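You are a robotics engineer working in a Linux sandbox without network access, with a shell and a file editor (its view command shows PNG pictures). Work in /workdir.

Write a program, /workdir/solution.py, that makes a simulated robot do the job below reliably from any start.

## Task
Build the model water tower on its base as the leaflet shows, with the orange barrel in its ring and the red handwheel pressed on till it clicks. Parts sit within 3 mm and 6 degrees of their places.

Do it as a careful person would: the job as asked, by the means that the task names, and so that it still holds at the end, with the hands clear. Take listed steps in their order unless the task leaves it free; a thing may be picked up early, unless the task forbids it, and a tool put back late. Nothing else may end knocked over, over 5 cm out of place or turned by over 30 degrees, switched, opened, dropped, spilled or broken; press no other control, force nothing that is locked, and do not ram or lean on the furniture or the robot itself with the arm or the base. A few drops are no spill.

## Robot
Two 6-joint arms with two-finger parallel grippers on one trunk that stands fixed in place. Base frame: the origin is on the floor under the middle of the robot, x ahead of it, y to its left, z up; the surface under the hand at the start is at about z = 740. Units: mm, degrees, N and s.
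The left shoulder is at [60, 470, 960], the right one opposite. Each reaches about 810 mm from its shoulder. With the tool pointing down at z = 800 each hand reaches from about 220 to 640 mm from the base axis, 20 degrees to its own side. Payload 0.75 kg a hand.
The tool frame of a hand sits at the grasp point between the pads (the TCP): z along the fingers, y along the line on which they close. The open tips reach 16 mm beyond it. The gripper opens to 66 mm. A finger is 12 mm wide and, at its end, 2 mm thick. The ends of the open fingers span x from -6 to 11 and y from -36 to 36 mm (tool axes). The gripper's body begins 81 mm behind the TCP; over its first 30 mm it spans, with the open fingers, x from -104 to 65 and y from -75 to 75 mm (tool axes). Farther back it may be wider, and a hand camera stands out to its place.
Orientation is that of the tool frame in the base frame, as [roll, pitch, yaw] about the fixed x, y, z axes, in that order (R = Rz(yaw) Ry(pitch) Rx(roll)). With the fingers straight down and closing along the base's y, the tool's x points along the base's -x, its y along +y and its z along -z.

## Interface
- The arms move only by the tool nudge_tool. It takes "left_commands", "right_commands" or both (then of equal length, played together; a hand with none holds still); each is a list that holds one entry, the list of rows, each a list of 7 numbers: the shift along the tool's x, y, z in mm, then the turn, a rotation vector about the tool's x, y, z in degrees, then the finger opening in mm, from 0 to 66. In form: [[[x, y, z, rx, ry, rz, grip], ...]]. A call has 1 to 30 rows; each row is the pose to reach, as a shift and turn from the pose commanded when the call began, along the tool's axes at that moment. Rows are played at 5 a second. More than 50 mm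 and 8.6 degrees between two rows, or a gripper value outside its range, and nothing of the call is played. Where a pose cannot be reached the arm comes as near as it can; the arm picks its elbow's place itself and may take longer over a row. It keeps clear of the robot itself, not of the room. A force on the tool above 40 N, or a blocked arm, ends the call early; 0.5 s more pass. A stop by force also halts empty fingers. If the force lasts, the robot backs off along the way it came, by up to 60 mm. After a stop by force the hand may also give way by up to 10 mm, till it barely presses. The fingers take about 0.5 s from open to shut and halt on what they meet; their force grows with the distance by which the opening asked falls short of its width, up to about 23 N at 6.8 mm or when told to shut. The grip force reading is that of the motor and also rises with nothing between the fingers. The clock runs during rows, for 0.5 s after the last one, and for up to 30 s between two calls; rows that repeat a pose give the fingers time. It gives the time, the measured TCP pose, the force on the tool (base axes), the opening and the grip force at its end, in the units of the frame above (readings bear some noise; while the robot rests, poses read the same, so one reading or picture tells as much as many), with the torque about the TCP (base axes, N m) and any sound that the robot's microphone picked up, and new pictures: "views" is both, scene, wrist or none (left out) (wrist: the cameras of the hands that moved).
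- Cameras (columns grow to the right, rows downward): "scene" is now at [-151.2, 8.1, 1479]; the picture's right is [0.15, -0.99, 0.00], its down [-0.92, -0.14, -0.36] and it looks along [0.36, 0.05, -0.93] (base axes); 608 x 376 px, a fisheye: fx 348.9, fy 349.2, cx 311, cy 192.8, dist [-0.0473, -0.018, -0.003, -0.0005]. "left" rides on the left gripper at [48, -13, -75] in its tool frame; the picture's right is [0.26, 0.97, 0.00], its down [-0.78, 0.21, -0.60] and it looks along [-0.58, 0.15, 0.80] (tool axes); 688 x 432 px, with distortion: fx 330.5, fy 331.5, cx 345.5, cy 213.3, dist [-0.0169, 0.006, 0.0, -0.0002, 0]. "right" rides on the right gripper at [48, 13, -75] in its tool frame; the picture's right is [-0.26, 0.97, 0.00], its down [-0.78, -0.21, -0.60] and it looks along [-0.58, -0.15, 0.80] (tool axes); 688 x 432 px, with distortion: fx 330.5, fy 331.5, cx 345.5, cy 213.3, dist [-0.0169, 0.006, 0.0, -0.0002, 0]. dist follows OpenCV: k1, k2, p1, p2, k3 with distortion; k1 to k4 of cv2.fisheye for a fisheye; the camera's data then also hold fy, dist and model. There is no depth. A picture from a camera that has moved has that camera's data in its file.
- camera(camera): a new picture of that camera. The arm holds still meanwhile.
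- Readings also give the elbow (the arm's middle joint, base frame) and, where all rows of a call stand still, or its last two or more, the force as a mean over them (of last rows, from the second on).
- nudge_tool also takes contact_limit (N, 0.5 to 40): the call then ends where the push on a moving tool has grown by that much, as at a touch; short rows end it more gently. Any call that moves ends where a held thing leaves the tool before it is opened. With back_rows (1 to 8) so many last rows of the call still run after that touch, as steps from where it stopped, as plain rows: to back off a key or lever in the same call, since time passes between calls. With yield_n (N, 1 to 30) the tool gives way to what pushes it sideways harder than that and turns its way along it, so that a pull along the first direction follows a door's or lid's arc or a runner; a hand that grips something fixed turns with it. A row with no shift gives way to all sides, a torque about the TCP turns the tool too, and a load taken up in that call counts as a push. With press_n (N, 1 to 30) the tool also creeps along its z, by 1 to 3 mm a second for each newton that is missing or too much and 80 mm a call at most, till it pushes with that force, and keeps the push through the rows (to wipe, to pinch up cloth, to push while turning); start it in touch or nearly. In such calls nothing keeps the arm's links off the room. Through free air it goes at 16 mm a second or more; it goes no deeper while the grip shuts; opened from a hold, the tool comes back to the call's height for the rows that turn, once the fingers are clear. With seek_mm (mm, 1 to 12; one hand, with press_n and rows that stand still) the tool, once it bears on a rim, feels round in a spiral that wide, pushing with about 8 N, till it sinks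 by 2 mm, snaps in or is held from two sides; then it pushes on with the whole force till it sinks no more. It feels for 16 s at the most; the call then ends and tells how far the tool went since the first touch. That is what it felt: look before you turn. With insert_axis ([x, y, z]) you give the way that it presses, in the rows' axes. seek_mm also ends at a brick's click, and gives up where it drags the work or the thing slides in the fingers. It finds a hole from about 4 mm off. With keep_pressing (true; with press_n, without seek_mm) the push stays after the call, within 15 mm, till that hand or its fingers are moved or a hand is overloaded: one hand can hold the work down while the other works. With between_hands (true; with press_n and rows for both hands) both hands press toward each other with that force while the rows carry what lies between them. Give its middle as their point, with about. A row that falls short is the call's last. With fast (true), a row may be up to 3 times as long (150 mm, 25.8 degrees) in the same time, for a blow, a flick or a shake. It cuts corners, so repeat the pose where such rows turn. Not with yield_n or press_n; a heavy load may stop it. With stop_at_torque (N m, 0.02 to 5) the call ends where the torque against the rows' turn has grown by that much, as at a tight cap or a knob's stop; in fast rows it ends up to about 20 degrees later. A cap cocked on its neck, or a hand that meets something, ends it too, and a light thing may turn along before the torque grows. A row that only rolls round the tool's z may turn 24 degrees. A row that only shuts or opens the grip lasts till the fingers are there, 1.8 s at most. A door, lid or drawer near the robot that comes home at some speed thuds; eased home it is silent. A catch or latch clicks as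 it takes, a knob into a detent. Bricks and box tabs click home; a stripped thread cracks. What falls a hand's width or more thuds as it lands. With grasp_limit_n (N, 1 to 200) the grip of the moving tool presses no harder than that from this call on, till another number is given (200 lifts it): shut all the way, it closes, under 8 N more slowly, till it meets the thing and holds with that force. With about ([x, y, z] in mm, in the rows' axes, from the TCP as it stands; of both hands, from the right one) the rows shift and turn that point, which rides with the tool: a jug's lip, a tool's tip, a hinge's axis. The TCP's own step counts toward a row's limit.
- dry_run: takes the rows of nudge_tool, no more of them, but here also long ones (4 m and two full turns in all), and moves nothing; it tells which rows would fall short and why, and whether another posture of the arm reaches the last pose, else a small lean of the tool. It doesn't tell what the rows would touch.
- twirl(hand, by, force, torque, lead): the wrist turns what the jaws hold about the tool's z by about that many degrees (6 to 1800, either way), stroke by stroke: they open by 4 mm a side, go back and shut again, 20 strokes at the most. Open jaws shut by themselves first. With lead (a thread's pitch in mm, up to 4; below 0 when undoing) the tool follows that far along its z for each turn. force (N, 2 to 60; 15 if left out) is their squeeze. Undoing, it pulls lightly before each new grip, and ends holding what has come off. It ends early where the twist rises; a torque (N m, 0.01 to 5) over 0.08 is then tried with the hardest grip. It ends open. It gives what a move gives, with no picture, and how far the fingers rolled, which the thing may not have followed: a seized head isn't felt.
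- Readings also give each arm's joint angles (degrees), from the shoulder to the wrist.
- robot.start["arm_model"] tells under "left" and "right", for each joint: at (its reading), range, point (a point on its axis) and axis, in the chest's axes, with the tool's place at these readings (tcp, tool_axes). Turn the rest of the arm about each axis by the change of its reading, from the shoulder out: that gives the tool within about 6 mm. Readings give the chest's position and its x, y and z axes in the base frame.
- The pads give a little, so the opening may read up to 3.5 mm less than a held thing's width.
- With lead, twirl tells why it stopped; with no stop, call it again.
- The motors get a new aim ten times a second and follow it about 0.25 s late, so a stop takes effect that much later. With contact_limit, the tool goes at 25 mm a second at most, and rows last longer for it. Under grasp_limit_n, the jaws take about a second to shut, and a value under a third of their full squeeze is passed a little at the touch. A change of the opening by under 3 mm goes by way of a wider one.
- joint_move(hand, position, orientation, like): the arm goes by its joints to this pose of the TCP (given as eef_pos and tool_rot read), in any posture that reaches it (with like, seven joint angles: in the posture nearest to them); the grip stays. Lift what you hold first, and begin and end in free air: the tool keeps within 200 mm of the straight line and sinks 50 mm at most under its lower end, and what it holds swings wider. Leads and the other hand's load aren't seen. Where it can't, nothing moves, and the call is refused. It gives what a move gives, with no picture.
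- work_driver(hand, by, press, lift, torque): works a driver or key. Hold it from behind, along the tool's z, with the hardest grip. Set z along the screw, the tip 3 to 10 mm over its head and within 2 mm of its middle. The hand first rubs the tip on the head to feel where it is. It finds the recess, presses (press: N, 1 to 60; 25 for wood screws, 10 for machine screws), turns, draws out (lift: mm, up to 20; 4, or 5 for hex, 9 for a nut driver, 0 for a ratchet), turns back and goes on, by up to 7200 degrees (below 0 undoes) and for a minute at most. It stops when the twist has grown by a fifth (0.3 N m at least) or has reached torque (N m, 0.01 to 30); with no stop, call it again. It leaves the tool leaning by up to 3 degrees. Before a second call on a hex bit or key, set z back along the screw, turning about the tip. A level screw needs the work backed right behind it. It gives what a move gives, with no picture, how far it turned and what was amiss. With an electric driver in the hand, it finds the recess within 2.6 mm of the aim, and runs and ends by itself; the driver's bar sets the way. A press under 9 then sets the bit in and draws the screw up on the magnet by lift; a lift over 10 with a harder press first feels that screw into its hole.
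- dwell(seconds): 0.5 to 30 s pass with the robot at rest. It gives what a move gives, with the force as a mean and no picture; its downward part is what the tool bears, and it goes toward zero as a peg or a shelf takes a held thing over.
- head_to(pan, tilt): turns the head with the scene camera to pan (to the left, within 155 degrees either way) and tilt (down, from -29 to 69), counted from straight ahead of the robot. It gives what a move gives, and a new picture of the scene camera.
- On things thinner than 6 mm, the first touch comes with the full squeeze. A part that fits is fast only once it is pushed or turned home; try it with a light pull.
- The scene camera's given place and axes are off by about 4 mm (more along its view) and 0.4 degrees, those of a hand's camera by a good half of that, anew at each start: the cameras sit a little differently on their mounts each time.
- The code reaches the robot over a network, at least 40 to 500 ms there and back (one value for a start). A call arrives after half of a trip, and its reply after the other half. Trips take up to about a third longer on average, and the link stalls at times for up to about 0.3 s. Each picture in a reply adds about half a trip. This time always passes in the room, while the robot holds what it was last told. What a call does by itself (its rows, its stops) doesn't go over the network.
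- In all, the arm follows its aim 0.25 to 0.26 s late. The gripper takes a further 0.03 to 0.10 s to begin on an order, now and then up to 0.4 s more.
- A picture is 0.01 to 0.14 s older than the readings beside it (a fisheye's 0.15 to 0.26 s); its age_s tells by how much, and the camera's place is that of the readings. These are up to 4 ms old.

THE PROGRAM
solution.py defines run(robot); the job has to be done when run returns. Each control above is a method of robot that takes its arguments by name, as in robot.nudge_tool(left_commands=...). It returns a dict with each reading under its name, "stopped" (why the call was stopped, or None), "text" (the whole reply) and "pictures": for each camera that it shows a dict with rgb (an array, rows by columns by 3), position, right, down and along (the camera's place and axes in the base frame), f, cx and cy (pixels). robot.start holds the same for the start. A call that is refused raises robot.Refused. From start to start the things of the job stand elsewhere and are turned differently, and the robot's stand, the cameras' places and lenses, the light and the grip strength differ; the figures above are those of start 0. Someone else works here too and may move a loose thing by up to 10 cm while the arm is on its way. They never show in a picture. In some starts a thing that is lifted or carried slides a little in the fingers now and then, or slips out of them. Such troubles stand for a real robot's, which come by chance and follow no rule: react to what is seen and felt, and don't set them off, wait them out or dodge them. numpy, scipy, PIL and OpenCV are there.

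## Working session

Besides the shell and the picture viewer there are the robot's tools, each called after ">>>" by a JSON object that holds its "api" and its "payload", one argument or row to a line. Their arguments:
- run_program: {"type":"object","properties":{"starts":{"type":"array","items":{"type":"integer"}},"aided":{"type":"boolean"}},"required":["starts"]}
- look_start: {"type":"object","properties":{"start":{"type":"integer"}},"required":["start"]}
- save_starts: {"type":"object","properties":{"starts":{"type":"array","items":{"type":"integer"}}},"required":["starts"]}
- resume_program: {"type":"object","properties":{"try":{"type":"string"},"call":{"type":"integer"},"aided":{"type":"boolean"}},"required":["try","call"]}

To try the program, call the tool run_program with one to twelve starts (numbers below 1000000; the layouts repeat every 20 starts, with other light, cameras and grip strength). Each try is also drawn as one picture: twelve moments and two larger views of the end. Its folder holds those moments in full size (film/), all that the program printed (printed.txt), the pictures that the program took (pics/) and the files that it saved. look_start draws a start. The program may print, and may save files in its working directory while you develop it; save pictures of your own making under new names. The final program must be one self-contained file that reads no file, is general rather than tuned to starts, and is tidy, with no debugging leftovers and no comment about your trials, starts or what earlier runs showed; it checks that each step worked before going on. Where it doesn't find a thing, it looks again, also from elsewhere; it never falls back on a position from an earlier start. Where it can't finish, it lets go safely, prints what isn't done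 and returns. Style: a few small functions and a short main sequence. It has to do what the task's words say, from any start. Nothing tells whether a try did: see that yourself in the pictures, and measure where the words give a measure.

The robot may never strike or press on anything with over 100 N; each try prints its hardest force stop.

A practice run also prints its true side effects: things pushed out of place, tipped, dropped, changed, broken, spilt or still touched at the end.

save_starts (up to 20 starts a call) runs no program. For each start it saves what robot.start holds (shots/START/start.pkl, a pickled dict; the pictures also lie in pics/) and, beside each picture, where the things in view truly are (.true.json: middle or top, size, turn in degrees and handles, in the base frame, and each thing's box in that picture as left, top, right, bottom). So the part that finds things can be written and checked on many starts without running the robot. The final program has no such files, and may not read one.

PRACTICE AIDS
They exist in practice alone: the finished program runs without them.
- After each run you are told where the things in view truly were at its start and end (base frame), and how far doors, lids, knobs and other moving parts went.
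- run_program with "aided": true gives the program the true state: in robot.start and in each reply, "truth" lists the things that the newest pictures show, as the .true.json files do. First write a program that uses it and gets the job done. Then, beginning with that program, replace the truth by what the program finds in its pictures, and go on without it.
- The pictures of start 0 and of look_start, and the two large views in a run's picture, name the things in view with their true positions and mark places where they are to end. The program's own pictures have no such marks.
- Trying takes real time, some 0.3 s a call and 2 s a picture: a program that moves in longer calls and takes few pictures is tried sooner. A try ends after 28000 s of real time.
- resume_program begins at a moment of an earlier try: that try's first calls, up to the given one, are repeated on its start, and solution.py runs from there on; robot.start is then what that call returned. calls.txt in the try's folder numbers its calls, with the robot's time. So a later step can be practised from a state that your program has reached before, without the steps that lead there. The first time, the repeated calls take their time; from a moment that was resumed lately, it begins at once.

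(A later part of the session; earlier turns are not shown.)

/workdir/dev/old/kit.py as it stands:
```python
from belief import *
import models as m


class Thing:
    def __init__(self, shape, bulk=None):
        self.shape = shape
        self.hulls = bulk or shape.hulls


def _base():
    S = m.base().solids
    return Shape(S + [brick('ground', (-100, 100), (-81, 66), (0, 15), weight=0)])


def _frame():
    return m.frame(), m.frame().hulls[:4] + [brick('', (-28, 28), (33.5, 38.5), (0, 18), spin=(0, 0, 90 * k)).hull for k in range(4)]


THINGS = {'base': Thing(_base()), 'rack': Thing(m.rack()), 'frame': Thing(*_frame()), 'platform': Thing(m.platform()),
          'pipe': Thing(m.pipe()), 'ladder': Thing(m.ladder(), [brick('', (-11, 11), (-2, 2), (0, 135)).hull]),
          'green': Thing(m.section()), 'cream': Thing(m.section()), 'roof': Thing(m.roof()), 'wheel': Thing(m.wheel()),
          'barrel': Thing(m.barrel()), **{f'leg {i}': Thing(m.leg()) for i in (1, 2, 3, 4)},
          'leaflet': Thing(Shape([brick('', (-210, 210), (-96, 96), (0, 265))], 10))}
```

```bash
cd /workdir/dev; cat geom.py arm.py belief.py
```

```text
from collections import namedtuple
from contextlib import suppress
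from copy import copy
from functools import lru_cache
from itertools import product, repeat

import cv2
import numpy as np
from numpy.linalg import inv, norm
from scipy.spatial import ConvexHull
from scipy.spatial.transform import Rotation


# ---------------------------------------------------------------- poses (4 x 4; mm, degrees)

def pose(shift=(0, 0, 0), spin=(0, 0, 0)):
    T = np.eye(4)
    if np.any(spin):
        T[:3, :3] = cv2.Rodrigues(np.radians(np.array(spin, float)))[0]
    T[:3, 3] = shift
    return T


def moved(step):
    return pose(step[:3], step[3:])


def twist(T):
    return np.concatenate([T[..., :3, 3], Rotation.from_matrix(T[..., :3, :3]).as_rotvec(degrees=True)], -1)


def turn(axis, angle):
    """Turns about x, y or z (axis 0, 1, 2); the angle may be an array."""
    c, s = np.cos(np.radians(angle)), np.sin(np.radians(angle))
    i, j = (axis + 1) % 3, (axis + 2) % 3
    T = np.zeros(np.shape(angle) + (4, 4))
    T[..., 3, 3] = T[..., axis, axis] = 1
    T[..., i, i] = T[..., j, j] = c
    T[..., j, i], T[..., i, j] = s, -s
    return T


def shifted(T, shift):
    T = np.array(T)
    T[..., :3, 3] += shift
    return T


def raised(T, height):
    return shifted(T, [0, 0, height])


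def every(*groups):
    """All products of one pose from each group."""
    T = np.eye(4)[None]
    for group in groups:
        T = (T[:, None] @ np.reshape(group, (1, -1, 4, 4))).reshape(-1, 4, 4)
    return T


def spins(count):
    return turn(2, np.arange(count) * 360 / count)


def apply(T, points):
    return np.asarray(points, float) @ np.swapaxes(T[..., :3, :3], -1, -2) + T[..., None, :3, 3]


def unit(v):
    return v / (norm(v, axis=-1, keepdims=True) + 1e-12)


def heading(T):
    return np.degrees(np.arctan2(T[..., 1, 0] - T[..., 0, 1], T[..., 0, 0] + T[..., 1, 1]))


def tilt(T):
    return np.degrees(np.arccos(np.clip(T[..., 2, 2], -1, 1)))


def thinned(items, limit):
    return items[np.linspace(0, len(items) - 1, min(len(items), limit)).round().astype(int)]


# ---------------------------------------------------------------- solids

RIDGE, GROOVE, SMOOTH, MOUTH = range(4)


class Hull:
    def __init__(self, points):
        hull = ConvexHull(points)
        self.corners = hull.points[hull.vertices]
        self.planes = np.unique(hull.equations.round(3), axis=0)
        self.middle = (self.corners.min(0) + self.corners.max(0)) / 2
        self.radius = norm(self.corners - self.middle, axis=1).max()
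        self.facets, self.facing = hull.points[hull.simplices], hull.equations[:, :3]

    def patches(self):
        """Points spread over the surface, and its normals there."""
        a, b, c = np.moveaxis(self.facets, 1, 0)
        areas = np.cumsum(norm(np.cross(b - a, c - a), axis=1) / 2)
        count = int(1.5 * np.sqrt(areas[-1]))
        index = np.searchsorted(areas, (np.arange(count) + 0.5) / count * areas[-1])
        shares = np.random.default_rng(0).dirichlet([1.5] * 3, count)
        return np.einsum('nk,nkj->nj', shares, self.facets[index]), self.facing[index]

    def gap(self, points):
        """Roughly how far the points lie outside."""
        return (points @ self.planes[:, :3].T + self.planes[:, 3]).max(-1)

    def hides(self, eye, points, margin):
        ray = points - eye
        along = unit(ray) @ (self.middle - eye)
        near = norm(self.middle - eye) ** 2 - along ** 2 < (self.radius + margin) ** 2
        if near.any():
            rate = ray[near] @ self.planes[:, :3].T
            with np.errstate(divide='ignore', invalid='ignore'):
                cut = (margin - self.planes[:, 3] - self.planes[:, :3] @ eye) / rate
            enter = np.where(rate < 0, cut, 0).max(1, initial=0)
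            leave = np.where(rate >= 0, cut, 1).min(1, initial=1)
            near[near] = enter < leave
        return near


class Solid:
    """A body through a stack of rings of corners. Its edges count with the given weight in a picture."""

    def __init__(self, paint, rings, at=(0, 0, 0), spin=(0, 0, 0), weight=1.0):
        self.paint, self.weight = paint, weight
        count = rings.shape[1]
        following = np.roll(rings, -1, 1)
        faces = unit(np.cross((following - rings)[:-1], np.diff(rings, axis=0)))
        faces = np.concatenate([np.tile([0, 0, -1], (1, count, 1)), faces, np.tile([0, 0, 1], (1, count, 1))])
        out, up = faces[:, 0] @ unit(np.cross(following[0, 0] - rings[0, 0], [0, 0, 1])), faces[:, 0, 2]
        edges = []
        for i, ring in enumerate(rings):
            inner = min(out[i], out[i + 1]) < -0.1
            convex = out[i] * up[i + 1] > up[i] * out[i + 1]
            if convex or not inner:
                faint = 0.3 < abs(up[i + 1]) < 0.95 if inner else faces[i, 0] @ faces[i + 1, 0] > 0.9
                kind = SMOOTH if faint else MOUTH if inner else RIDGE if convex else GROOVE
                edges.append((ring, following[i], faces[i], faces[i + 1], np.full(count, kind)))
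            if out[i] > 0.1:
                edges.append((rings[i - 1], ring, np.roll(faces[i], 1, 0), faces[i],
                              np.full(count, RIDGE if count == 4 else SMOOTH)))
        self.start, self.end, one, other, self.kind = map(np.concatenate, zip(*edges))
        self.normals, self.corners = np.stack([one, other], 1), rings.reshape(-1, 3)
        self.move(pose(at, spin))

    def move(self, T):
        self.start, self.end, self.corners = (apply(T, points) for points in (self.start, self.end, self.corners))
        self.normals, self.hull = self.normals @ T[:3, :3].T, Hull(self.corners)
        return self


def lathed(paint, profile, *place, sides=24, **options):
    """A round solid from a profile of (radius, z) points, up the outside and down into any hole."""
    circle = spins(sides)[:, :2, 0] * (1 + 2.4 / sides ** 2)
    return Solid(paint, np.array([np.c_[r * circle, np.full(sides, z)] for r, z in profile]), *place, **options)


def squared(paint, profile, *place, longer=(0, 0), **options):
    """Like lathed, but square, or longer by so much on each side."""
    square = np.array([[1, 1], [-1, 1], [-1, -1], [1, -1]])
    return Solid(paint, np.array([np.c_[square * np.add(r, longer), np.full(4, z)] for r, z in profile]),
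                 *place, **options)


def tapered(paint, *sections, **options):
    """A solid through rectangles (z, x from, x to, y from, y to)."""
    return Solid(paint, np.array([[(x1, y1, z), (x0, y1, z), (x0, y0, z), (x1, y0, z)]
                                  for z, x0, x1, y0, y1 in sections], float), **options)


def brick(paint, x, y, z, **options):
    return tapered(paint, *[(level, *sorted(x), *sorted(y)) for level in sorted(z)], **options)


class Shape:
    """A rigid thing: its solids, points along their edges, and patches of their paint."""

    def __init__(self, solids, spacing=2.0):
        self.solids = solids
        self.hulls = [s.hull for s in solids]
        self.corners = np.vstack([h.corners for h in self.hulls])
        start, end, normals, kind = (np.concatenate([getattr(s, key) for s in solids])
                                     for key in ('start', 'end', 'normals', 'kind'))
        owner = np.concatenate([np.full(len(s.kind), i) for i, s in enumerate(solids)])
        length, weight = norm(end - start, axis=1), np.array([s.weight for s in solids])[owner]
        count = np.ceil(length / spacing).astype(int) * (weight > 0)
        edge = np.repeat(np.arange(len(count)), count)
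        share = np.concatenate([(np.arange(n) + 0.5) / max(n, 1) for n in count])[:, None]
        self.points = start[edge] * (1 - share) + end[edge] * share
        self.along, self.normals, self.kind, self.owner = unit(end - start)[edge], normals[edge], kind[edge], owner[edge]
        self.weight = weight[edge] * np.minimum(1, 1.3 * length[edge] / count[edge] / spacing)
        patches = [hull.patches() for hull in self.hulls]
        points, normals = map(np.concatenate, zip(*patches))
        paints = np.concatenate([[s.paint] * len(p) for s, (p, _) in zip(solids, patches)])
        bare = np.all([hull.gap(points + normals) > 0 for hull in self.hulls], 0)
        self.patches, self.facing, self.paints = points[bare], normals[bare], paints[bare]
        self.radius = np.ptp(self.corners, axis=0).max() / 2
from geom import *


# ---------------------------------------------------------------- the arms

HANDS = ('left', 'right')
OTHER = {'left': 'right', 'right': 'left'}
SHOULDER = {'left': (60, 470, 960), 'right': (60, -470, 960)}
UPPER_ARM, FOREARM, WRIST = (59.55, 0, 300), 300, 199.7
LINKS = [(2, (0, 0, 0)), (1, UPPER_ARM), (1, (0, 0, FOREARM)), (2, (0, 0, 0)), (1, (0, 0, 0)), (2, (0, 0, WRIST))]
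LOWEST = np.array([-100, -85, 22, -130, 12, -168])
HIGHEST = np.array([100, 64, 150, 130, 119, 168])
MOUNT = {'left': pose((47.8, -12.65, -74.5), (-31.15, -23.97, 72.4)),
         'right': pose((47.8, 12.65, -74.5), (-25.7, -33.35, 100.76))}
OPEN = 66


def joint_frames(hand, q):
    """The frames of the six joints, and the tool's."""
    T, frames = pose(SHOULDER[hand]), []
    for j, (axis, link) in enumerate(LINKS):
        frames.append(T @ turn(axis, q[..., j]))
        T = frames[-1] @ pose(link)
    return frames + [T]


def forward(hand, q):
    return joint_frames(hand, q)[-1]


def inverse(hand, T):
    """Joint angles for tool poses; NaN where they are out of reach."""
    x, y, z = np.moveaxis(T[..., :3, 3] - WRIST * T[..., :3, 2] - SHOULDER[hand], -1, 0)
    upper, crank = norm(UPPER_ARM), np.arctan2(UPPER_ARM[0], UPPER_ARM[2])
    with np.errstate(invalid='ignore'):
        bend = np.arccos((x * x + y * y + z * z - upper ** 2 - FOREARM ** 2) / (2 * upper * FOREARM))
    waist = np.arctan2(y, x)
    lift = np.arctan2(np.hypot(x, y), z) - np.arctan2(FOREARM * np.sin(bend), upper + FOREARM * np.cos(bend))
    M = turn(1, -np.degrees(lift + bend)) @ turn(2, -np.degrees(waist)) @ T
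    return np.degrees(np.stack([waist, lift - crank, bend + crank, np.arctan2(M[..., 1, 2], M[..., 0, 2]),
                                np.arccos(np.clip(M[..., 2, 2], -1, 1)), np.arctan2(M[..., 2, 1], -M[..., 2, 0])], -1))


def pointing(yaw, lean):
    """Tool orientations that point down and, by the lean, toward the yaw."""
    return every(turn(2, yaw), turn(1, 180 - np.asarray(lean)))


def strain(q):
    """How awkward postures are; infinite beyond the joints' ranges."""
    margin = np.nan_to_num(np.minimum(q - LOWEST, HIGHEST - q), nan=-1)
    cost = (np.maximum(0, 1 - margin / [20, 12, 30, 60, 20, 30]) ** 2).sum(-1)
    return np.where(margin.min(-1) < 0, np.inf, cost)


def gravity_load(hand, q):
    """The torque of the arm's weight on each joint, in N m."""
    frames = joint_frames(hand, q)
    shoulder, elbow, wrist = (frames[j][..., :3, 3] for j in (1, 2, 3))
    masses = [(1, (shoulder + elbow) / 2, 1.0), (2, (elbow + wrist) / 2, 1.1), (5, wrist + 90 * frames[5][..., :3, 2], 1.0)]
    return np.stack([sum(np.cross(frames[j][..., :3, axis], at - frames[j][..., :3, 3])[..., 2] * -0.0098 * mass
                         for link, at, mass in masses if link >= j) for j, (axis, _) in enumerate(LINKS)], -1)


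def friction_band(hand, q):
    """The middle and the half width of the band in which each joint comes to rest off its command."""
    load = gravity_load(hand, q)
    return load * [0, 0.155, 0.07, 0.5, 0.3, 0], abs(load) * [0, 0.06, 0, 0, 0, 0] + [0.12, 0.45, 0.28, 0.07, 0.14, 0.07]


# ---------------------------------------------------------------- the hand

FINGER_TIP = [(8.2, 35.4, 16), (-1.7, 35.4, 16), (-1.7, 32.9, 16), (8.2, 32.8, 16)]
FINGER_KNEE = [(20, 59, -42), (-21.6, 57, -42), (-21.6, 38.4, -42), (18.9, 40, -42)]
FINGER_ROOT = [(31, 62, -50), (-25, 62, -50), (-25, 39, -50), (31, 40, -50)]
FINGER_FOOT = [(25, 62, -85), (-28, 62, -85), (-28, 40, -85), (25, 40, -85)]
HAND_BODY = [((-22, 22), (-75, 75), (-111, -81)), ((-25, 25), (-30, 30), (-220, -111)),
             ((22, 65), (-22, 22), (-100, -64)), ((-104, -25), (-25, 25), (-155, -105))]


def finger_rings(opening, *sections):
    rings = np.add(sections, [0, (opening - OPEN) / 2, 0])
    return rings, (rings * [1, -1, 1])[:, ::-1]


def finger_shape():
    shape = Shape([Solid('dark', rings) for rings in finger_rings(OPEN, FINGER_KNEE, FINGER_TIP)], 1.0)
    shape.weight *= shape.points[:, 2] > -40
    return shape


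@lru_cache(None)
def finger_hulls(opening):
    return [Hull(rings.reshape(-1, 3)) for sections in ((FINGER_KNEE, FINGER_TIP), (FINGER_FOOT, FINGER_ROOT, FINGER_KNEE))
            for rings in finger_rings(opening, *sections)]


BODY_HULLS = [brick('dark', *sides).hull for sides in HAND_BODY]


@lru_cache(None)
def hand_balls(opening):
    """Balls (x, y, z, radius) that fill the hand, with more room to spare the farther they are from the tips."""
    sections = np.array([FINGER_FOOT, FINGER_ROOT, FINGER_KNEE, FINGER_TIP])
    balls = []
    for z in (14.7, 11.5, 7.5, 2.5, -4, -12, -22, -35, -52, -72):
        ring = np.array([[np.interp(z, sections[:, 0, 2], sections[:, k, i]) for i in (0, 1)] for k in range(4)])
        (x0, y0), (x1, y1) = ring.min(0), ring.max(0)
        r = (y1 - y0) / 2
        balls += [(x, side * (y0 + r + (opening - OPEN) / 2), z, r + 0.05 * (16 - z)) for side in (1, -1)
                  for x in np.linspace(x0 + r, x1 - r, int(np.ceil((x1 - x0) / (2 * r))))]
    for sides in HAND_BODY:
        r = np.ptp(sides, axis=1).min() / 2
        axes = [np.linspace(low + r, high - r, int(np.ceil((high - low) / (2 * r)))) for low, high in sides]
        balls += [(*at, r + 7) for at in product(*axes)]
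    return np.array(balls)


def arm_balls(hand, q, carried):
    """The balls that the tool carries and those of the forearm, in the base frame, for many postures."""
    frames = joint_frames(hand, q)
    forearm = np.c_[np.zeros((5, 2)), np.linspace(0, -240, 5)]
    return (np.concatenate([apply(frames[-1], carried[:, :3]), apply(frames[3], forearm)], -2),
            np.r_[carried[:, 3], [42] * 5])
from arm import *


# ---------------------------------------------------------------- what is known, and how well

JITTER = np.array([0.25, 0.25, 0.25, 0.08, 0.08, 0.05])


def adjoint(T):
    """Maps a small step of the frame T to the same motion of the frame in which T is given."""
    A = np.kron(np.eye(2), T[:3, :3])
    A[:3, 3:] = np.radians(np.cross(T[:3, 3], T[:3, :3].T).T)
    return A


def scatter(deviations, frame=np.eye(4)):
    """The covariance of a thing's pose from standard deviations along the axes of a frame on it."""
    A = adjoint(frame)
    return A @ np.diag(np.square(deviations)) @ A.T


class Belief:
    """A Kalman filter over a tree of poses, and over the errors of the arms' joint readings."""

    def __init__(self):
        self.parent, self.value, self.slot, self.joints = {}, {}, {}, {}
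        self.cov = np.zeros((0, 0))
        for hand in HANDS:
            self.set(hand + ' joints', None, np.zeros(6), [0.9, 0.8, 0.8, 2.6, 2, 2.8])
            self.set(hand, None, np.eye(4), JITTER)
            self.set(hand + ' eye', hand, MOUNT[hand], [1.8, 1.8, 2.2, 0.2, 0.2, 0.2])

    def set(self, name, parent, value, spread):
        """Starts afresh with one entry; the spread is a covariance or six standard deviations."""
        if name not in self.slot:
            self.slot[name] = slice(len(self.cov), len(self.cov) + 6)
            self.cov = np.pad(self.cov, (0, 6))
        self.parent[name], self.value[name] = parent, value
        self.cov[self.slot[name]] = self.cov[:, self.slot[name]] = 0
        self.loosen(name, spread)

    def loosen(self, name, spread):
        self.cov[self.slot[name], self.slot[name]] += spread if np.ndim(spread) == 2 else scatter(spread)

    def read(self, hand, joints):
        """Takes a new reading. What was learnt about the arm's error at its last posture fades."""
        travel = norm(joints - self.joints.get(hand, joints))
        self.joints[hand] = joints
        if travel > 0.02:
            keep = 0.9 * np.exp(-travel / 15)
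            self.value[hand] = moved(keep * twist(self.value[hand]))
            self.cov[self.slot[hand]] *= keep
            self.cov[:, self.slot[hand]] *= keep
            self.loosen(hand, JITTER * np.sqrt(1 - keep ** 2))
            self.loosen(hand + ' joints', np.array([1, 1, 1, 2, 2, 2]) * 0.001 * np.sqrt(travel))

    def posture(self, hand):
        return self.joints[hand] + self.value[hand + ' joints']

    def where(self, name):
        if name in HANDS:
            return forward(name, self.posture(name)) @ self.value[name]
        return np.eye(4) if name is None else self.where(self.parent[name]) @ self.value[name]

    def between(self, frame, name):
        return inv(self.where(frame)) @ self.where(name)

    def jacobian(self, name, frame):
        """How each entry moves the named thing, as a step of the given frame."""
        J, back = np.zeros((6, len(self.cov))), inv(frame)
        while name is not None:
            J[:, self.slot[name]] = adjoint(back @ self.where(name))
            if name in HANDS:
                frames = joint_frames(name, self.posture(name))
                J[:, self.slot[name + ' joints']] = np.transpose([adjoint(back @ F)[:, 3 + axis]
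                                                                  for F, (axis, _) in zip(frames, LINKS)])
            name = self.parent[name]
        return J

    def doubt(self, frame, name):
        """The covariance of a thing's pose as seen from a frame, and its Jacobian."""
        at = self.where(name)
        J = self.jacobian(name, at) - self.jacobian(frame, at)
        return J @ self.cov @ J.T + np.diag([0.1, 0.1, 0.1, 0.06, 0.06, 0.06]) ** 2, J

    def update(self, frame, name, T, information):
        """Takes in a fit that began from the belief and ended at T."""
        spread, J = self.doubt(frame, name)
        gain = self.cov @ J.T @ inv(spread)
        step = gain @ twist(inv(self.between(frame, name)) @ T)
        self.cov -= gain @ (spread - inv(inv(spread) + information)) @ gain.T
        self.cov = (self.cov + self.cov.T) / 2
        for key, value in self.value.items():
            part = step[self.slot[key]]
            self.value[key] = value + part if value.ndim == 1 else value @ moved(part)

    def turn_frame(self, name, symmetry):
        """Describes a thing by another of its like frames."""
        A, slot = adjoint(inv(symmetry)), self.slot[name]
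        self.value[name] = self.value[name] @ symmetry
        self.cov[slot] = A @ self.cov[slot]
        self.cov[:, slot] = self.cov[:, slot] @ A.T
```

```bash
cd /workdir/dev; cat vis.py kit.py
```

```text
from geom import *


# ---------------------------------------------------------------- pictures

BORDER = 72
# The logarithms of red / green, blue / green and brightness, against the table's:
# a paint's pale end, its deep end, and its scatter in hue and in brightness.
PAINTS = {'table': ((0, 0, 0.1), (0.02, -0.04, -0.25), 0.035, 0.15),
          'wood': ((0.11, -0.16, 0.15), (0.2, -0.45, -0.3), 0.04, 0.2),
          'paper': ((0.02, 0, 0.35), (0.06, -0.1, 0.1), 0.05, 0.15),
          'ground': ((0.1, -0.27, -0.25), (0.2, -0.65, -0.65), 0.07, 0.2),
          'stone': ((0.04, -0.06, -0.1), (0.2, -0.55, -1.3), 0.05, 0.3),
          'steel': ((0.02, 0.04, -0.25), (0.1, -0.12, -1.3), 0.06, 0.25),
          'deck': ((0.17, -0.25, -0.65), (0.3, -0.6, -1.2), 0.06, 0.2),
          'cream': ((0.08, -0.14, 0), (0.25, -0.5, -0.7), 0.06, 0.25),
          'green': ((-0.1, -0.4, -0.75), (-0.5, -1.1, -1.4), 0.16, 0.3),
          'blue': ((-0.05, 0.03, -0.6), (-0.7, 0.5, -1.2), 0.12, 0.35),
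          'yellow': ((0.17, -0.55, -0.2), (0.33, -2.3, -0.6), 0.12, 0.3),
          'rust': ((0.35, -0.35, -0.7), (0.75, -1.6, -1.3), 0.14, 0.3),
          'orange': ((0.5, -0.7, -0.35), (0.8, -2.0, -0.7), 0.16, 0.3),
          'brick': ((0.85, -0.45, -0.7), (1.3, -0.9, -0.8), 0.2, 0.3),
          'red': ((0.6, -0.1, -0.45), (1.8, -0.5, -1.1), 0.18, 0.4),
          'dark': ((0.2, -0.3, -0.9), (0.3, -0.4, -2.5), 0.3, 0.4)}
RIVALS = {'green': {'cream'}, 'cream': {'green'}, 'red': {'orange'}, 'orange': {'brick'}}


class View:
    """One picture with its lens and its colour gradients."""

    def __init__(self, picture, eye=None):
        self.rgb, self.eye = picture['rgb'], eye
        self.focal = np.array([picture['f'], picture['fy']])
        self.centre = np.array([picture['cx'], picture['cy']])
        self.dist, self.fisheye = picture['dist'], picture['model'] == 'fisheye'
        self.size = np.array(self.rgb.shape[1::-1])
        self.smooth = cv2.GaussianBlur(self.rgb.astype(np.float32), (0, 0), 0.7)
        tones = cv2.transform(self.smooth, np.float32([[0.33, 0.34, 0.33], [0.7, -0.7, 0], [0.35, 0.35, -0.7]]))
        tones[..., 1:] = cv2.GaussianBlur(tones[..., 1:], (0, 0), 0.7)
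        level = cv2.GaussianBlur(tones[..., 0], (0, 0), 7)[..., None] + 15
        self.slopes = [cv2.Sobel(tones, cv2.CV_32F, dx, 1 - dx, scale=1 / 8) / level for dx in (1, 0)]
        self.floor = max(0.018, 2.2 * np.median(norm(self.slopes[0][::4, ::4], axis=2)))
        logs = np.log(self.smooth + 4)
        self.colours = np.dstack([logs[..., 0] - logs[..., 1], logs[..., 2] - logs[..., 1], np.log(tones[..., 0] + 4)])
        self.white, self.maps = np.float32([0.03, -0.07, 5.0]), {}

    def project(self, points):
        x, y, z = np.moveaxis(points, -1, 0)
        z = np.maximum(z, 1.0)
        x, y, k = x / z, y / z, self.dist
        rr = x * x + y * y
        if self.fisheye:
            r = np.sqrt(rr) + 1e-9
            a = np.arctan(r)
            gain = a * (1 + k[0] * a ** 2 + k[1] * a ** 4 + k[2] * a ** 6 + k[3] * a ** 8) / r
            flat = x * gain, y * gain
        else:
            rr = np.minimum(rr, 3)
            gain = 1 + k[0] * rr + k[1] * rr ** 2 + k[4] * rr ** 3
            flat = (x * gain + 2 * k[2] * x * y + k[3] * (rr + 2 * x * x),
                    y * gain + 2 * k[3] * x * y + k[2] * (rr + 2 * y * y))
        return np.stack(flat, -1) * self.focal + self.centre

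    def inside(self, pixels, border=4):
        return ((pixels > border) & (pixels < self.size - 1 - border)).all(-1)

    def balance(self, points):
        """Takes the commonest greyish colour at these points (camera frame) for the table's."""
        pixels = self.project(points)
        x, y = pixels[self.inside(pixels)].astype(int).T
        colours = self.colours[y, x][self.colours[y, x, 2] > 4.1]
        for width in (0.15, 0.1, 0.06):
            alike = norm((colours - self.white)[:, :2], axis=1) < width
            if alike.sum() > 60:
                self.white = np.median(colours[alike], 0)

    def likeness(self, paint):
        pale, deep, hue, brightness = PAINTS[paint]
        scale = np.float32([hue, hue, brightness])
        away, span = (self.colours - self.white - np.float32(pale)) / scale, np.float32(np.subtract(deep, pale)) / scale
        away -= np.clip(away @ span / (span @ span), 0, 1)[..., None] * span
        return np.exp(-0.5 * np.einsum('...i,...i', away, away))

    def shows(self, paint):
        """How surely each pixel shows a paint rather than table, wood or a rival paint, 0 to 1."""
        if paint not in self.maps:
            rivals = sum(map(self.likeness, {paint, 'table', 'wood', *RIVALS.get(paint, ())}))
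            self.maps[paint] = np.pad(self.likeness(paint) / (rivals + 0.1), BORDER)
        return self.maps[paint]

    def strength(self, slope_x, slope_y, nx, ny):
        """How clear an edge with the normal (nx, ny) is, 0 to 1, with its raw and its signed contrast."""
        across = slope_x * nx + slope_y * ny
        power = (across ** 2).sum(-1)
        stray = ((slope_y * nx - slope_x * ny) ** 2).sum(-1)
        return power / (power + 4 * stray + self.floor ** 2), np.sqrt(power), across[..., 0]

    def edges(self, direction):
        """Edge strength for one of eight directions, on the ridges of the contrast only."""
        if direction not in self.maps:
            nx, ny = np.float32(turn(2, 22.5 * direction)[:2, 0])
            clear, contrast, _ = self.strength(*self.slopes, nx, ny)
            ahead, behind = (cv2.warpAffine(contrast, np.float32([[1, 0, s * nx], [0, 1, s * ny]]), tuple(self.size))
                             for s in (1, -1))
            ridge = clear * ((contrast >= ahead) & (contrast >= behind))
            self.maps[direction] = np.pad(cv2.GaussianBlur(ridge, (0, 0), 1.5), BORDER)
        return self.maps[direction]

    def swept(self, maps, pixels, reach):
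        """The mean of the maps, each at its pixel, for shifts by every second pixel within the reach."""
        dx, dy = reach
        at = np.clip(pixels.round().astype(int) + BORDER, reach, self.size - 1 + 2 * BORDER - reach)
        total = np.zeros((dy + 1, dx + 1), np.float32)
        for image, (x, y) in zip(maps, at):
            total += image[y - dy:y + dy + 1:2, x - dx:x + dx + 1:2]
        return total / max(len(at), 1)

    def edge_score(self, pixels, normal, reach):
        directions = np.round(np.arctan2(normal[:, 1], normal[:, 0]) / np.pi * 8).astype(int) % 8
        return self.swept(map(self.edges, directions), pixels, reach)

    def paint_score(self, shape, index, T, reach=(0, 0)):
        """How well patches of a shape at T show their paints, while its main paint ends at its outline."""
        pixels = self.project(apply(T, shape.patches[index]))
        corners = self.project(apply(T, shape.corners))
        rays = spins(16)[:, :2, 0]
        rim = corners[(corners @ rays.T).argmax(0)]
        halo = rim + rays * (3 + 0.08 * np.ptp(rim, axis=0).min())
        main = repeat(self.shows(shape.solids[0].paint))
        inner = pixels[shape.paints[index] == shape.solids[0].paint]
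        return (np.sqrt(self.swept(map(self.shows, shape.paints[index]), pixels, reach) * self.swept(main, inner, reach))
                * (1 - 0.7 * self.swept(main, halo, reach)))


def lookup(image, pixels):
    return cv2.remap(image, pixels.astype(np.float32), None, cv2.INTER_LINEAR, borderMode=cv2.BORDER_REPLICATE)


def unscreened(points, screens):
    """Which points (camera frame) have none of the screens before them."""
    seen = np.ones(len(points), bool)
    for hulls, place, margin in screens:
        back = inv(place)
        local = apply(back, points)
        for hull in hulls:
            seen[seen] = ~hull.hides(back[:3, 3], local[seen], margin)
    return seen


def facing_edges(shape, T):
    """Indices of the edge points of a shape at T (camera frame) that face the camera."""
    faces = (np.einsum('nkj,nj->nk', shape.normals, inv(T)[:3, 3] - shape.points) > 0).sum(1)
    return np.flatnonzero(np.select([shape.kind == SMOOTH, shape.kind == GROOVE], [faces == 1, faces == 2], faces > 0))


def visible(view, shape, T, screens, limit=450):
    """Those of them that the view should show."""
    eye, index = inv(T)[:3, 3], facing_edges(shape, T)
    index = thinned(index[view.inside(view.project(apply(T, shape.points[index])))], 3 * limit)
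    for i, hull in enumerate(shape.hulls):
        index = index[(shape.owner[index] == i) | ~hull.hides(eye, shape.points[index], -0.25)]
    return thinned(index[unscreened(apply(T, shape.points[index]), screens)], limit)


def visible_patches(view, shape, T, screens):
    points = apply(T, shape.patches + 0.3 * shape.facing)
    facing = (shape.facing @ T[:3, :3].T * unit(points)).sum(1) < -0.25
    index = np.flatnonzero(facing & view.inside(view.project(points)))
    return index[unscreened(points[index], [(shape.hulls, T, 0), *screens])]


def outline(view, shape, index, T):
    """Pixels and normals of edge points, their motion with the pose, and which side should be brighter."""
    local = shape.points[index]
    points = apply(T, local)
    pixels = view.project(points)
    motion = np.stack([view.project(points + 0.1 * axis) - pixels for axis in T[:3, :3].T], -1) * 10
    normal = unit(np.einsum('nij,nj->ni', motion, shape.along[index]))[:, ::-1] * [1, -1]
    shift = np.einsum('ni,nij->nj', normal, motion)
    faces = shape.normals[index]
    facing = np.einsum('nkj,nj->nk', faces, unit(inv(T)[:3, 3] - local))
    swap = faces[:, 0, 2] > faces[:, 1, 2]
    upper, lower = np.where(swap[:, None, None], faces, faces[:, ::-1]).transpose(1, 0, 2)
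    onto_upper = upper * (upper * lower).sum(1, keepdims=True) - lower
    known = (upper[:, 2] - lower[:, 2] > 0.25) & ((facing.min(1) > 0.1) & (shape.kind[index] == RIDGE)
                                                  | (shape.kind[index] == MOUTH))
    brighter = np.sign((shift * onto_upper).sum(1)) * known
    return pixels, normal, np.c_[shift, np.radians(np.cross(local, shift))], brighter


def edge_peaks(view, pixels, normal, brighter, reach):
    """Offsets along the normals of the picture's edges, and how clear each is."""
    offsets = np.arange(-reach - 1, reach + 2.0)
    at = pixels[:, None] + offsets[:, None] * normal[:, None]
    clear, contrast, signed = view.strength(*(lookup(s, at) for s in view.slopes),
                                            normal[:, 0, None, None], normal[:, 1, None, None])
    before, here, after = contrast[:, :-2], contrast[:, 1:-1], contrast[:, 2:]
    peak = (here > before) & (here >= after)
    fine = np.where(peak, (after - before) / (4 * here - 2 * before - 2 * after + 1e-9), 0)
    clear = np.where(signed * brighter[:, None] < 0, 0.15 * clear, clear)
    return offsets[1:-1] + fine, clear[:, 1:-1] * peak


def refine(view, shape, index, prior, stiffness, T, widths=(2.5, 1.6, 1.1, 0.8)):
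    """Pulls the edges of a shape onto the picture's. Gives the pose, its information and the match."""
    weight = shape.weight[index]
    worth = min(1.0, 40 / weight.sum()) / 0.4 ** 2
    for width in widths:
        pixels, normal, jacobian, brighter = outline(view, shape, index, T)
        offsets, clear = edge_peaks(view, pixels, normal, brighter, int(2.5 * width + 1))
        away, step = twist(inv(prior) @ T), np.zeros(6)
        for _ in range(3):
            pull = clear * np.exp(-0.5 * ((offsets - (jacobian @ step)[:, None]) / width) ** 2)
            match = pull.max(1)
            pull = pull ** 2 * (weight / ((pull ** 2).sum(1) + 0.08))[:, None] * worth / max(1, width) ** 2
            information = jacobian.T @ (jacobian * pull.sum(1)[:, None])
            step = np.linalg.solve(information + stiffness, jacobian.T @ (pull * offsets).sum(1) - stiffness @ away)
        T = T @ moved(step)
    return T, information, match @ weight / weight.sum()


def guesses(view, shape, index, T, spread):
    """Poses within the spread round T that put the outline on many edges, each with its score."""
    index = thinned(index, 160)
    local, root = shape.points[index], np.linalg.cholesky(spread)
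    pixels = view.project(apply(T, local))
    motion = np.stack([view.project(apply(T @ moved(0.05 * step), local)) - pixels for step in root.T], -1) * 20
    shift = motion.mean(0)
    cloud = shift @ shift.T + 1e-3 * np.eye(2)
    reach = 2 * np.minimum(1.6 * np.sqrt(np.diag(cloud)), 35).round().astype(int)
    grid = np.stack(np.meshgrid(*(np.arange(-r, r + 1, 2) for r in reach)), -1)
    unlikely = np.einsum('...i,ij,...j', grid, inv(cloud), grid)
    others = np.linalg.svd(shift)[2][2:].T
    _, sizes, modes = np.linalg.svd((motion @ others).reshape(-1, 4) / np.sqrt(len(index)), full_matrices=False)
    warps = np.array(list(product(*(np.arange(-n, n + 1) * 3 / size for size in sizes for n in [min(int(0.8 * size + 0.3), 4)]))))
    warps = warps[np.argsort(norm(warps, axis=1))[:60]]
    if len(warps) == 1 and reach.max() < 3:
        return []
    found = []
    for warp in warps:
        step = others @ modes.T @ warp
        pixels, normal, _, _ = outline(view, shape, index, T @ moved(root @ step))
        score = view.edge_score(pixels, normal, reach) * np.exp(-0.015 * (unlikely + warp @ warp)).astype(np.float32)
        tops = score == cv2.dilate(score, np.ones((3, 3)))
        found += [(value, T @ moved(root @ (step + shift.T @ inv(cloud) @ at)))
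                  for value, at in sorted(zip(score[tops], grid[tops]), key=lambda top: -top[0])[:3]]
    return found


def fit(view, shape, prior, spread, screens=(), starts=(np.eye(4),), count=5):
    """The best pose of a shape near a prior one (camera frame): pose, information, match, points used."""
    stiffness, trials, found = inv(spread), [], []
    for start in starts:
        index = visible(view, shape, prior @ start, screens)
        if len(index) >= 20:
            trials += [(score, T, index) for score, T in [(1, prior @ start)] + guesses(view, shape, index, prior @ start, spread)]
    for _, T, index in sorted(trials, key=lambda trial: -trial[0])[:count + len(starts)]:
        T, _, match = refine(view, shape, index, prior, stiffness, T, (2.5, 1.6, 1.1))
        away = twist(inv(prior) @ T)
        found.append((match - 0.003 * away @ stiffness @ away, T))
    if found:
        T = max(found, key=lambda f: f[0])[1]
        index = visible(view, shape, T, screens)
        if len(index) >= 20:
            return *refine(view, shape, index, prior, stiffness, T, (2.0, 1.3, 0.9, 0.8)), len(index)
    return prior, np.zeros((6, 6)), 0.0, 0
from belief import *


# ---------------------------------------------------------------- the kit

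UPRIGHT = (np.eye(4),)
LEANS = np.arange(-110, 111, 10)
FINGER_MIDDLE = 3.2
Grip = namedtuple('Grip', 'tool width cost')


class Thing:
    """A thing's shape, the turns that leave it unchanged, the ways it can rest on a table and be gripped."""

    def __init__(self, solids, turns=1, grips=(), rests=UPRIGHT, bulk=None, spacing=2.0, flip=(), lean=7):
        self.shape, self.lean = Shape(solids, spacing), lean
        self.hulls = [solid.hull for solid in bulk or solids]
        self.turns, self.round = turns, turns > 4
        self.symmetries = every(spins(turns), [np.eye(4), *flip])
        self.rests = [raised(T, -apply(T, self.shape.corners)[:, 2].min()) for T in rests]
        self.grips = [grip for group in grips for grip in group]


def grips(point, beyond, width, yaws=(0,), lean=110, cost=0):
    """Tool poses at which the fingertips reach so far beyond a point of a thing."""
    tools = every(pose(point), pointing(yaws, LEANS[abs(LEANS) <= lean]), pose((-FINGER_MIDDLE, 0, beyond - 16)))
    return [Grip(T, width, cost) for T in tools]


def cup(foot, top, outside, hole, chamfer=1.5):
    return [(outside, foot), (outside, top), *[(hole + chamfer, top)] * (chamfer > 0), (hole, top - chamfer), (hole, foot)]


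def rod(paint, radius, start, end, weight=1.0):
    way = np.subtract(end, start)
    spin = unit(np.cross([0, 0, 1], way)) * np.degrees(np.arccos(unit(way)[2]))
    return lathed(paint, [(radius, 0), (radius, norm(way))], start, spin, sides=8, weight=weight)


CORNERS = [(x, y, 0) for x in (-36, 36) for y in (-36, 36)]
SLOT, RING, VALVE = (0, -58.5, 0), (-74, -35, 0), (73.8, -30, 0)
LYING = (turn(1, 90),)
UPSIDE_DOWN = (turn(1, 180),)


def make_base():
    rim = np.array([np.add(centre, 30 * turn(2, 90 * i + a)[:2, 0]) for i, centre in
                    enumerate([(70, 35.5), (-70, 35.5), (-70, -51.5), (70, -51.5)]) for a in (0, 30, 60, 90)])
    return Thing([Solid('ground', np.array([np.c_[rim, np.full(len(rim), z)] for z in (0, 15)]), weight=0),
                  *(squared('stone', cup(15.2, 31.3, 10.37, 5.22), at) for at in CORNERS),
                  lathed('stone', cup(15.2, 29.3, 10.55, 5.22)),
                  squared('stone', cup(15.2, 25.2, 6.07, 2.46), SLOT, longer=(9, 0)),
                  lathed('stone', cup(15.2, 20.7, 14.7, 11.5, 0), RING),
                  squared('green', [(10.9, 15.2), (10.9, 30.5)], VALVE),
                  lathed('steel', [(2.86, 30.5), (2.86, 39.3)], VALVE, sides=12),
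                  rod('blue', 2.8, (10, 0, 18.7), (62, 0, 18.7))],
                 grips=[grips((0, 0, 25), 5, 21, np.arange(0, 360, 15), 50)], lean=0.4)


RACK_PLACES = {**{f'leg {i + 1}': pose((75, 53.2 * (i - 1.5), 8)) for i in range(4)},
               'pipe': pose((-0.2, 59.8, 8)), 'ladder': pose((-0.2, -40.5, 8), (0, 0, -90))}


def make_rack():
    at = [T[:3, 3] * [1, 1, 0] for T in RACK_PLACES.values()]
    return Thing([*(squared('wood', cup(8, 26.3, 10.64, 6.88, 0), xy) for xy in at[:4]),
                  lathed('wood', cup(8, 26.3, 12, 6.3, 0), at[4]),
                  squared('wood', cup(8, 26.3, 7.76, 4.06, 0), at[5], longer=(0, 9.1)),
                  brick('wood', (-110, 110), (-110, 110), (0, 8), weight=0.3)], lean=0.4)


def make_leg():
    return Thing([squared('rust', [(3.5, 0), (5, 1.5), (5, 50.7)]), squared('rust', [(7.8, 50.7), (7.8, 53)]),
                  squared('rust', [(5, 53), (5, 103.9)]), lathed('rust', [(2.95, 103.9), (2.95, 111.5), (1.1, 114.5)], sides=12)],
                 4, [grips((0, 0, 93), 10, 10), grips((0, 0, 93), 3.5, 10, cost=3)], UPRIGHT + (turn(1, 88),))


def make_pipe():
    return Thing([lathed('blue', [(3.45, 0), (4.95, 1.5), (4.95, 136), (3.45, 137.5)], sides=16)],
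                 12, [grips((0, 0, 130), 7, 10), grips((0, 0, 131), 2.5, 10, cost=3)], UPRIGHT + LYING,
                 flip=[pose((0, 0, 137.5), (0, 180, 0))])


def make_ladder():
    rails = [squared('yellow', [(0.5, 0), (1.45, 1), (1.45, 134.7), (0.5, 135.7)], (x, 0, 0), longer=(0, 0.63))
             for x in (-9.53, 9.53)]
    rungs = [rod('yellow', 1.05, (-8.1, 0, z), (8.1, 0, z), 0.5) for z in np.linspace(6, 129.7, 18)]
    holds = [grips((0, 0, 129), 7, 22, [90]), grips((0, 0, 127), 7, 4), grips((0, 0, 129), 1, 22, [90], cost=3)]
    return Thing(rails + rungs, 2, holds, UPRIGHT + (turn(0, 90),),
                 [brick('yellow', (-11, 11), (-2, 2), (0, 135.7))], flip=[pose((0, 0, 135.7), (0, 180, 0))])


def make_frame():
    sleeves = [squared('steel', cup(0, 17.8, 8.22, 5.48, 1.2), at) for at in CORNERS]
    girder = [[brick('steel', (-27.8, 27.8), (34, 38), z, spin=(0, 0, 90 * side)) for side in range(4)]
              for z in ((0, 2.4), (15.4, 17.8), (0, 17.8))]
    return Thing(sleeves + girder[0] + girder[1], 4, [grips((0, 36, 11), 7, 4, [0, 180], 50)],
                 bulk=sleeves + girder[2], flip=[pose((0, 0, 17.8), (0, 180, 0))])


def make_platform():
    body = [brick('deck', (-51.9, 51.9), (-51.9, 51.9), (0, 5)),
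            lathed('steel', [(24.75, 5), (24.75, 13.5), (23.25, 15), (7, 15), (5.45, 13.4), (5.45, 5)], sides=32),
            squared('steel', cup(0, 5, 6.6, 3.7, 0), (0, -58.3, 0), longer=(8.7, 0))]
    holes = [lathed('dark', [(3.6, 5), (3.6, 5.01)], at, sides=12) for at in CORNERS]
    posts = [(-15, -50.3), (-50.3, -50.3), (-50.3, 50.3), (50.3, 50.3), (50.3, -50.3), (15, -50.3)]
    rails = [rod('steel', 0.8, (*a, 21), (*b, 21), 0.4) for a, b in zip(posts, posts[1:])]
    fences = [brick('steel', (a[0], b[0] + 0.5), (a[1], b[1] + 0.5), (5, 22)) for a, b in zip(posts, posts[1:])]
    return Thing(body + holes + rails, 1, [grips((0, 0, 12), 5, 49.5, np.arange(0, 360, 15), 50)], bulk=body + fences)


def make_section(paint):
    body = [lathed(paint, [(27.95, 0), (27.95, 36)], sides=32),
            lathed('steel', [(24.7, 36), (24.7, 41.5), (23.2, 43)], sides=32)]
    bands = [lathed('rust', [(27.8, z), (27.8, z + 2.9)], sides=32, weight=0.5) for z in (3.2, 27.4)]
    return Thing(body + bands, 24, [grips((0, 0, 24), 8, 56, lean=80)], UPRIGHT + LYING, body)


def make_roof():
    return Thing([lathed('brick', [(30, 0), (30, 9.8), (7, 24.3)], sides=32),
                  lathed('brick', [(7, 24.3), (7, 37.5), (2.9, 40.6)], sides=16)], 24, [grips((0, 0, 32), 5, 14, lean=60)])


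def make_wheel():
    return Thing([lathed('red', [(14, 4.1), (14, 12), (10.86, 12), (10.86, 8.8), (6.5, 8.8), (6.5, 9.8), (3.2, 9.8), (3.2, 0)])],
                 24, [grips((0, 0, 9), 5, 28, lean=70)], turn(1, [0, 22, 45, 180]), spacing=1.5)


def make_barrel():
    return Thing([lathed('orange', [(10.7, 0), (10.7, 31.8)])], 24, [grips((0, 0, 21), 6, 21.5)], UPRIGHT + LYING,
                 spacing=1.5, flip=[pose((0, 0, 31.8), (0, 180, 0))])


def make_leaflet():
    return Thing([tapered('paper', (0, -210, 210, -96, 96), (265, -210, 210, 36, 42))], spacing=8, lean=0.4)


LEGS = [f'leg {i}' for i in (1, 2, 3, 4)]
THINGS = {'base': make_base(), 'rack': make_rack(), 'leaflet': make_leaflet(), **dict.fromkeys(LEGS, make_leg()),
          'frame': make_frame(), 'platform': make_platform(), 'ladder': make_ladder(), 'pipe': make_pipe(),
          'green': make_section('green'), 'cream': make_section('cream'), 'roof': make_roof(),
          'wheel': make_wheel(), 'barrel': make_barrel()}
```

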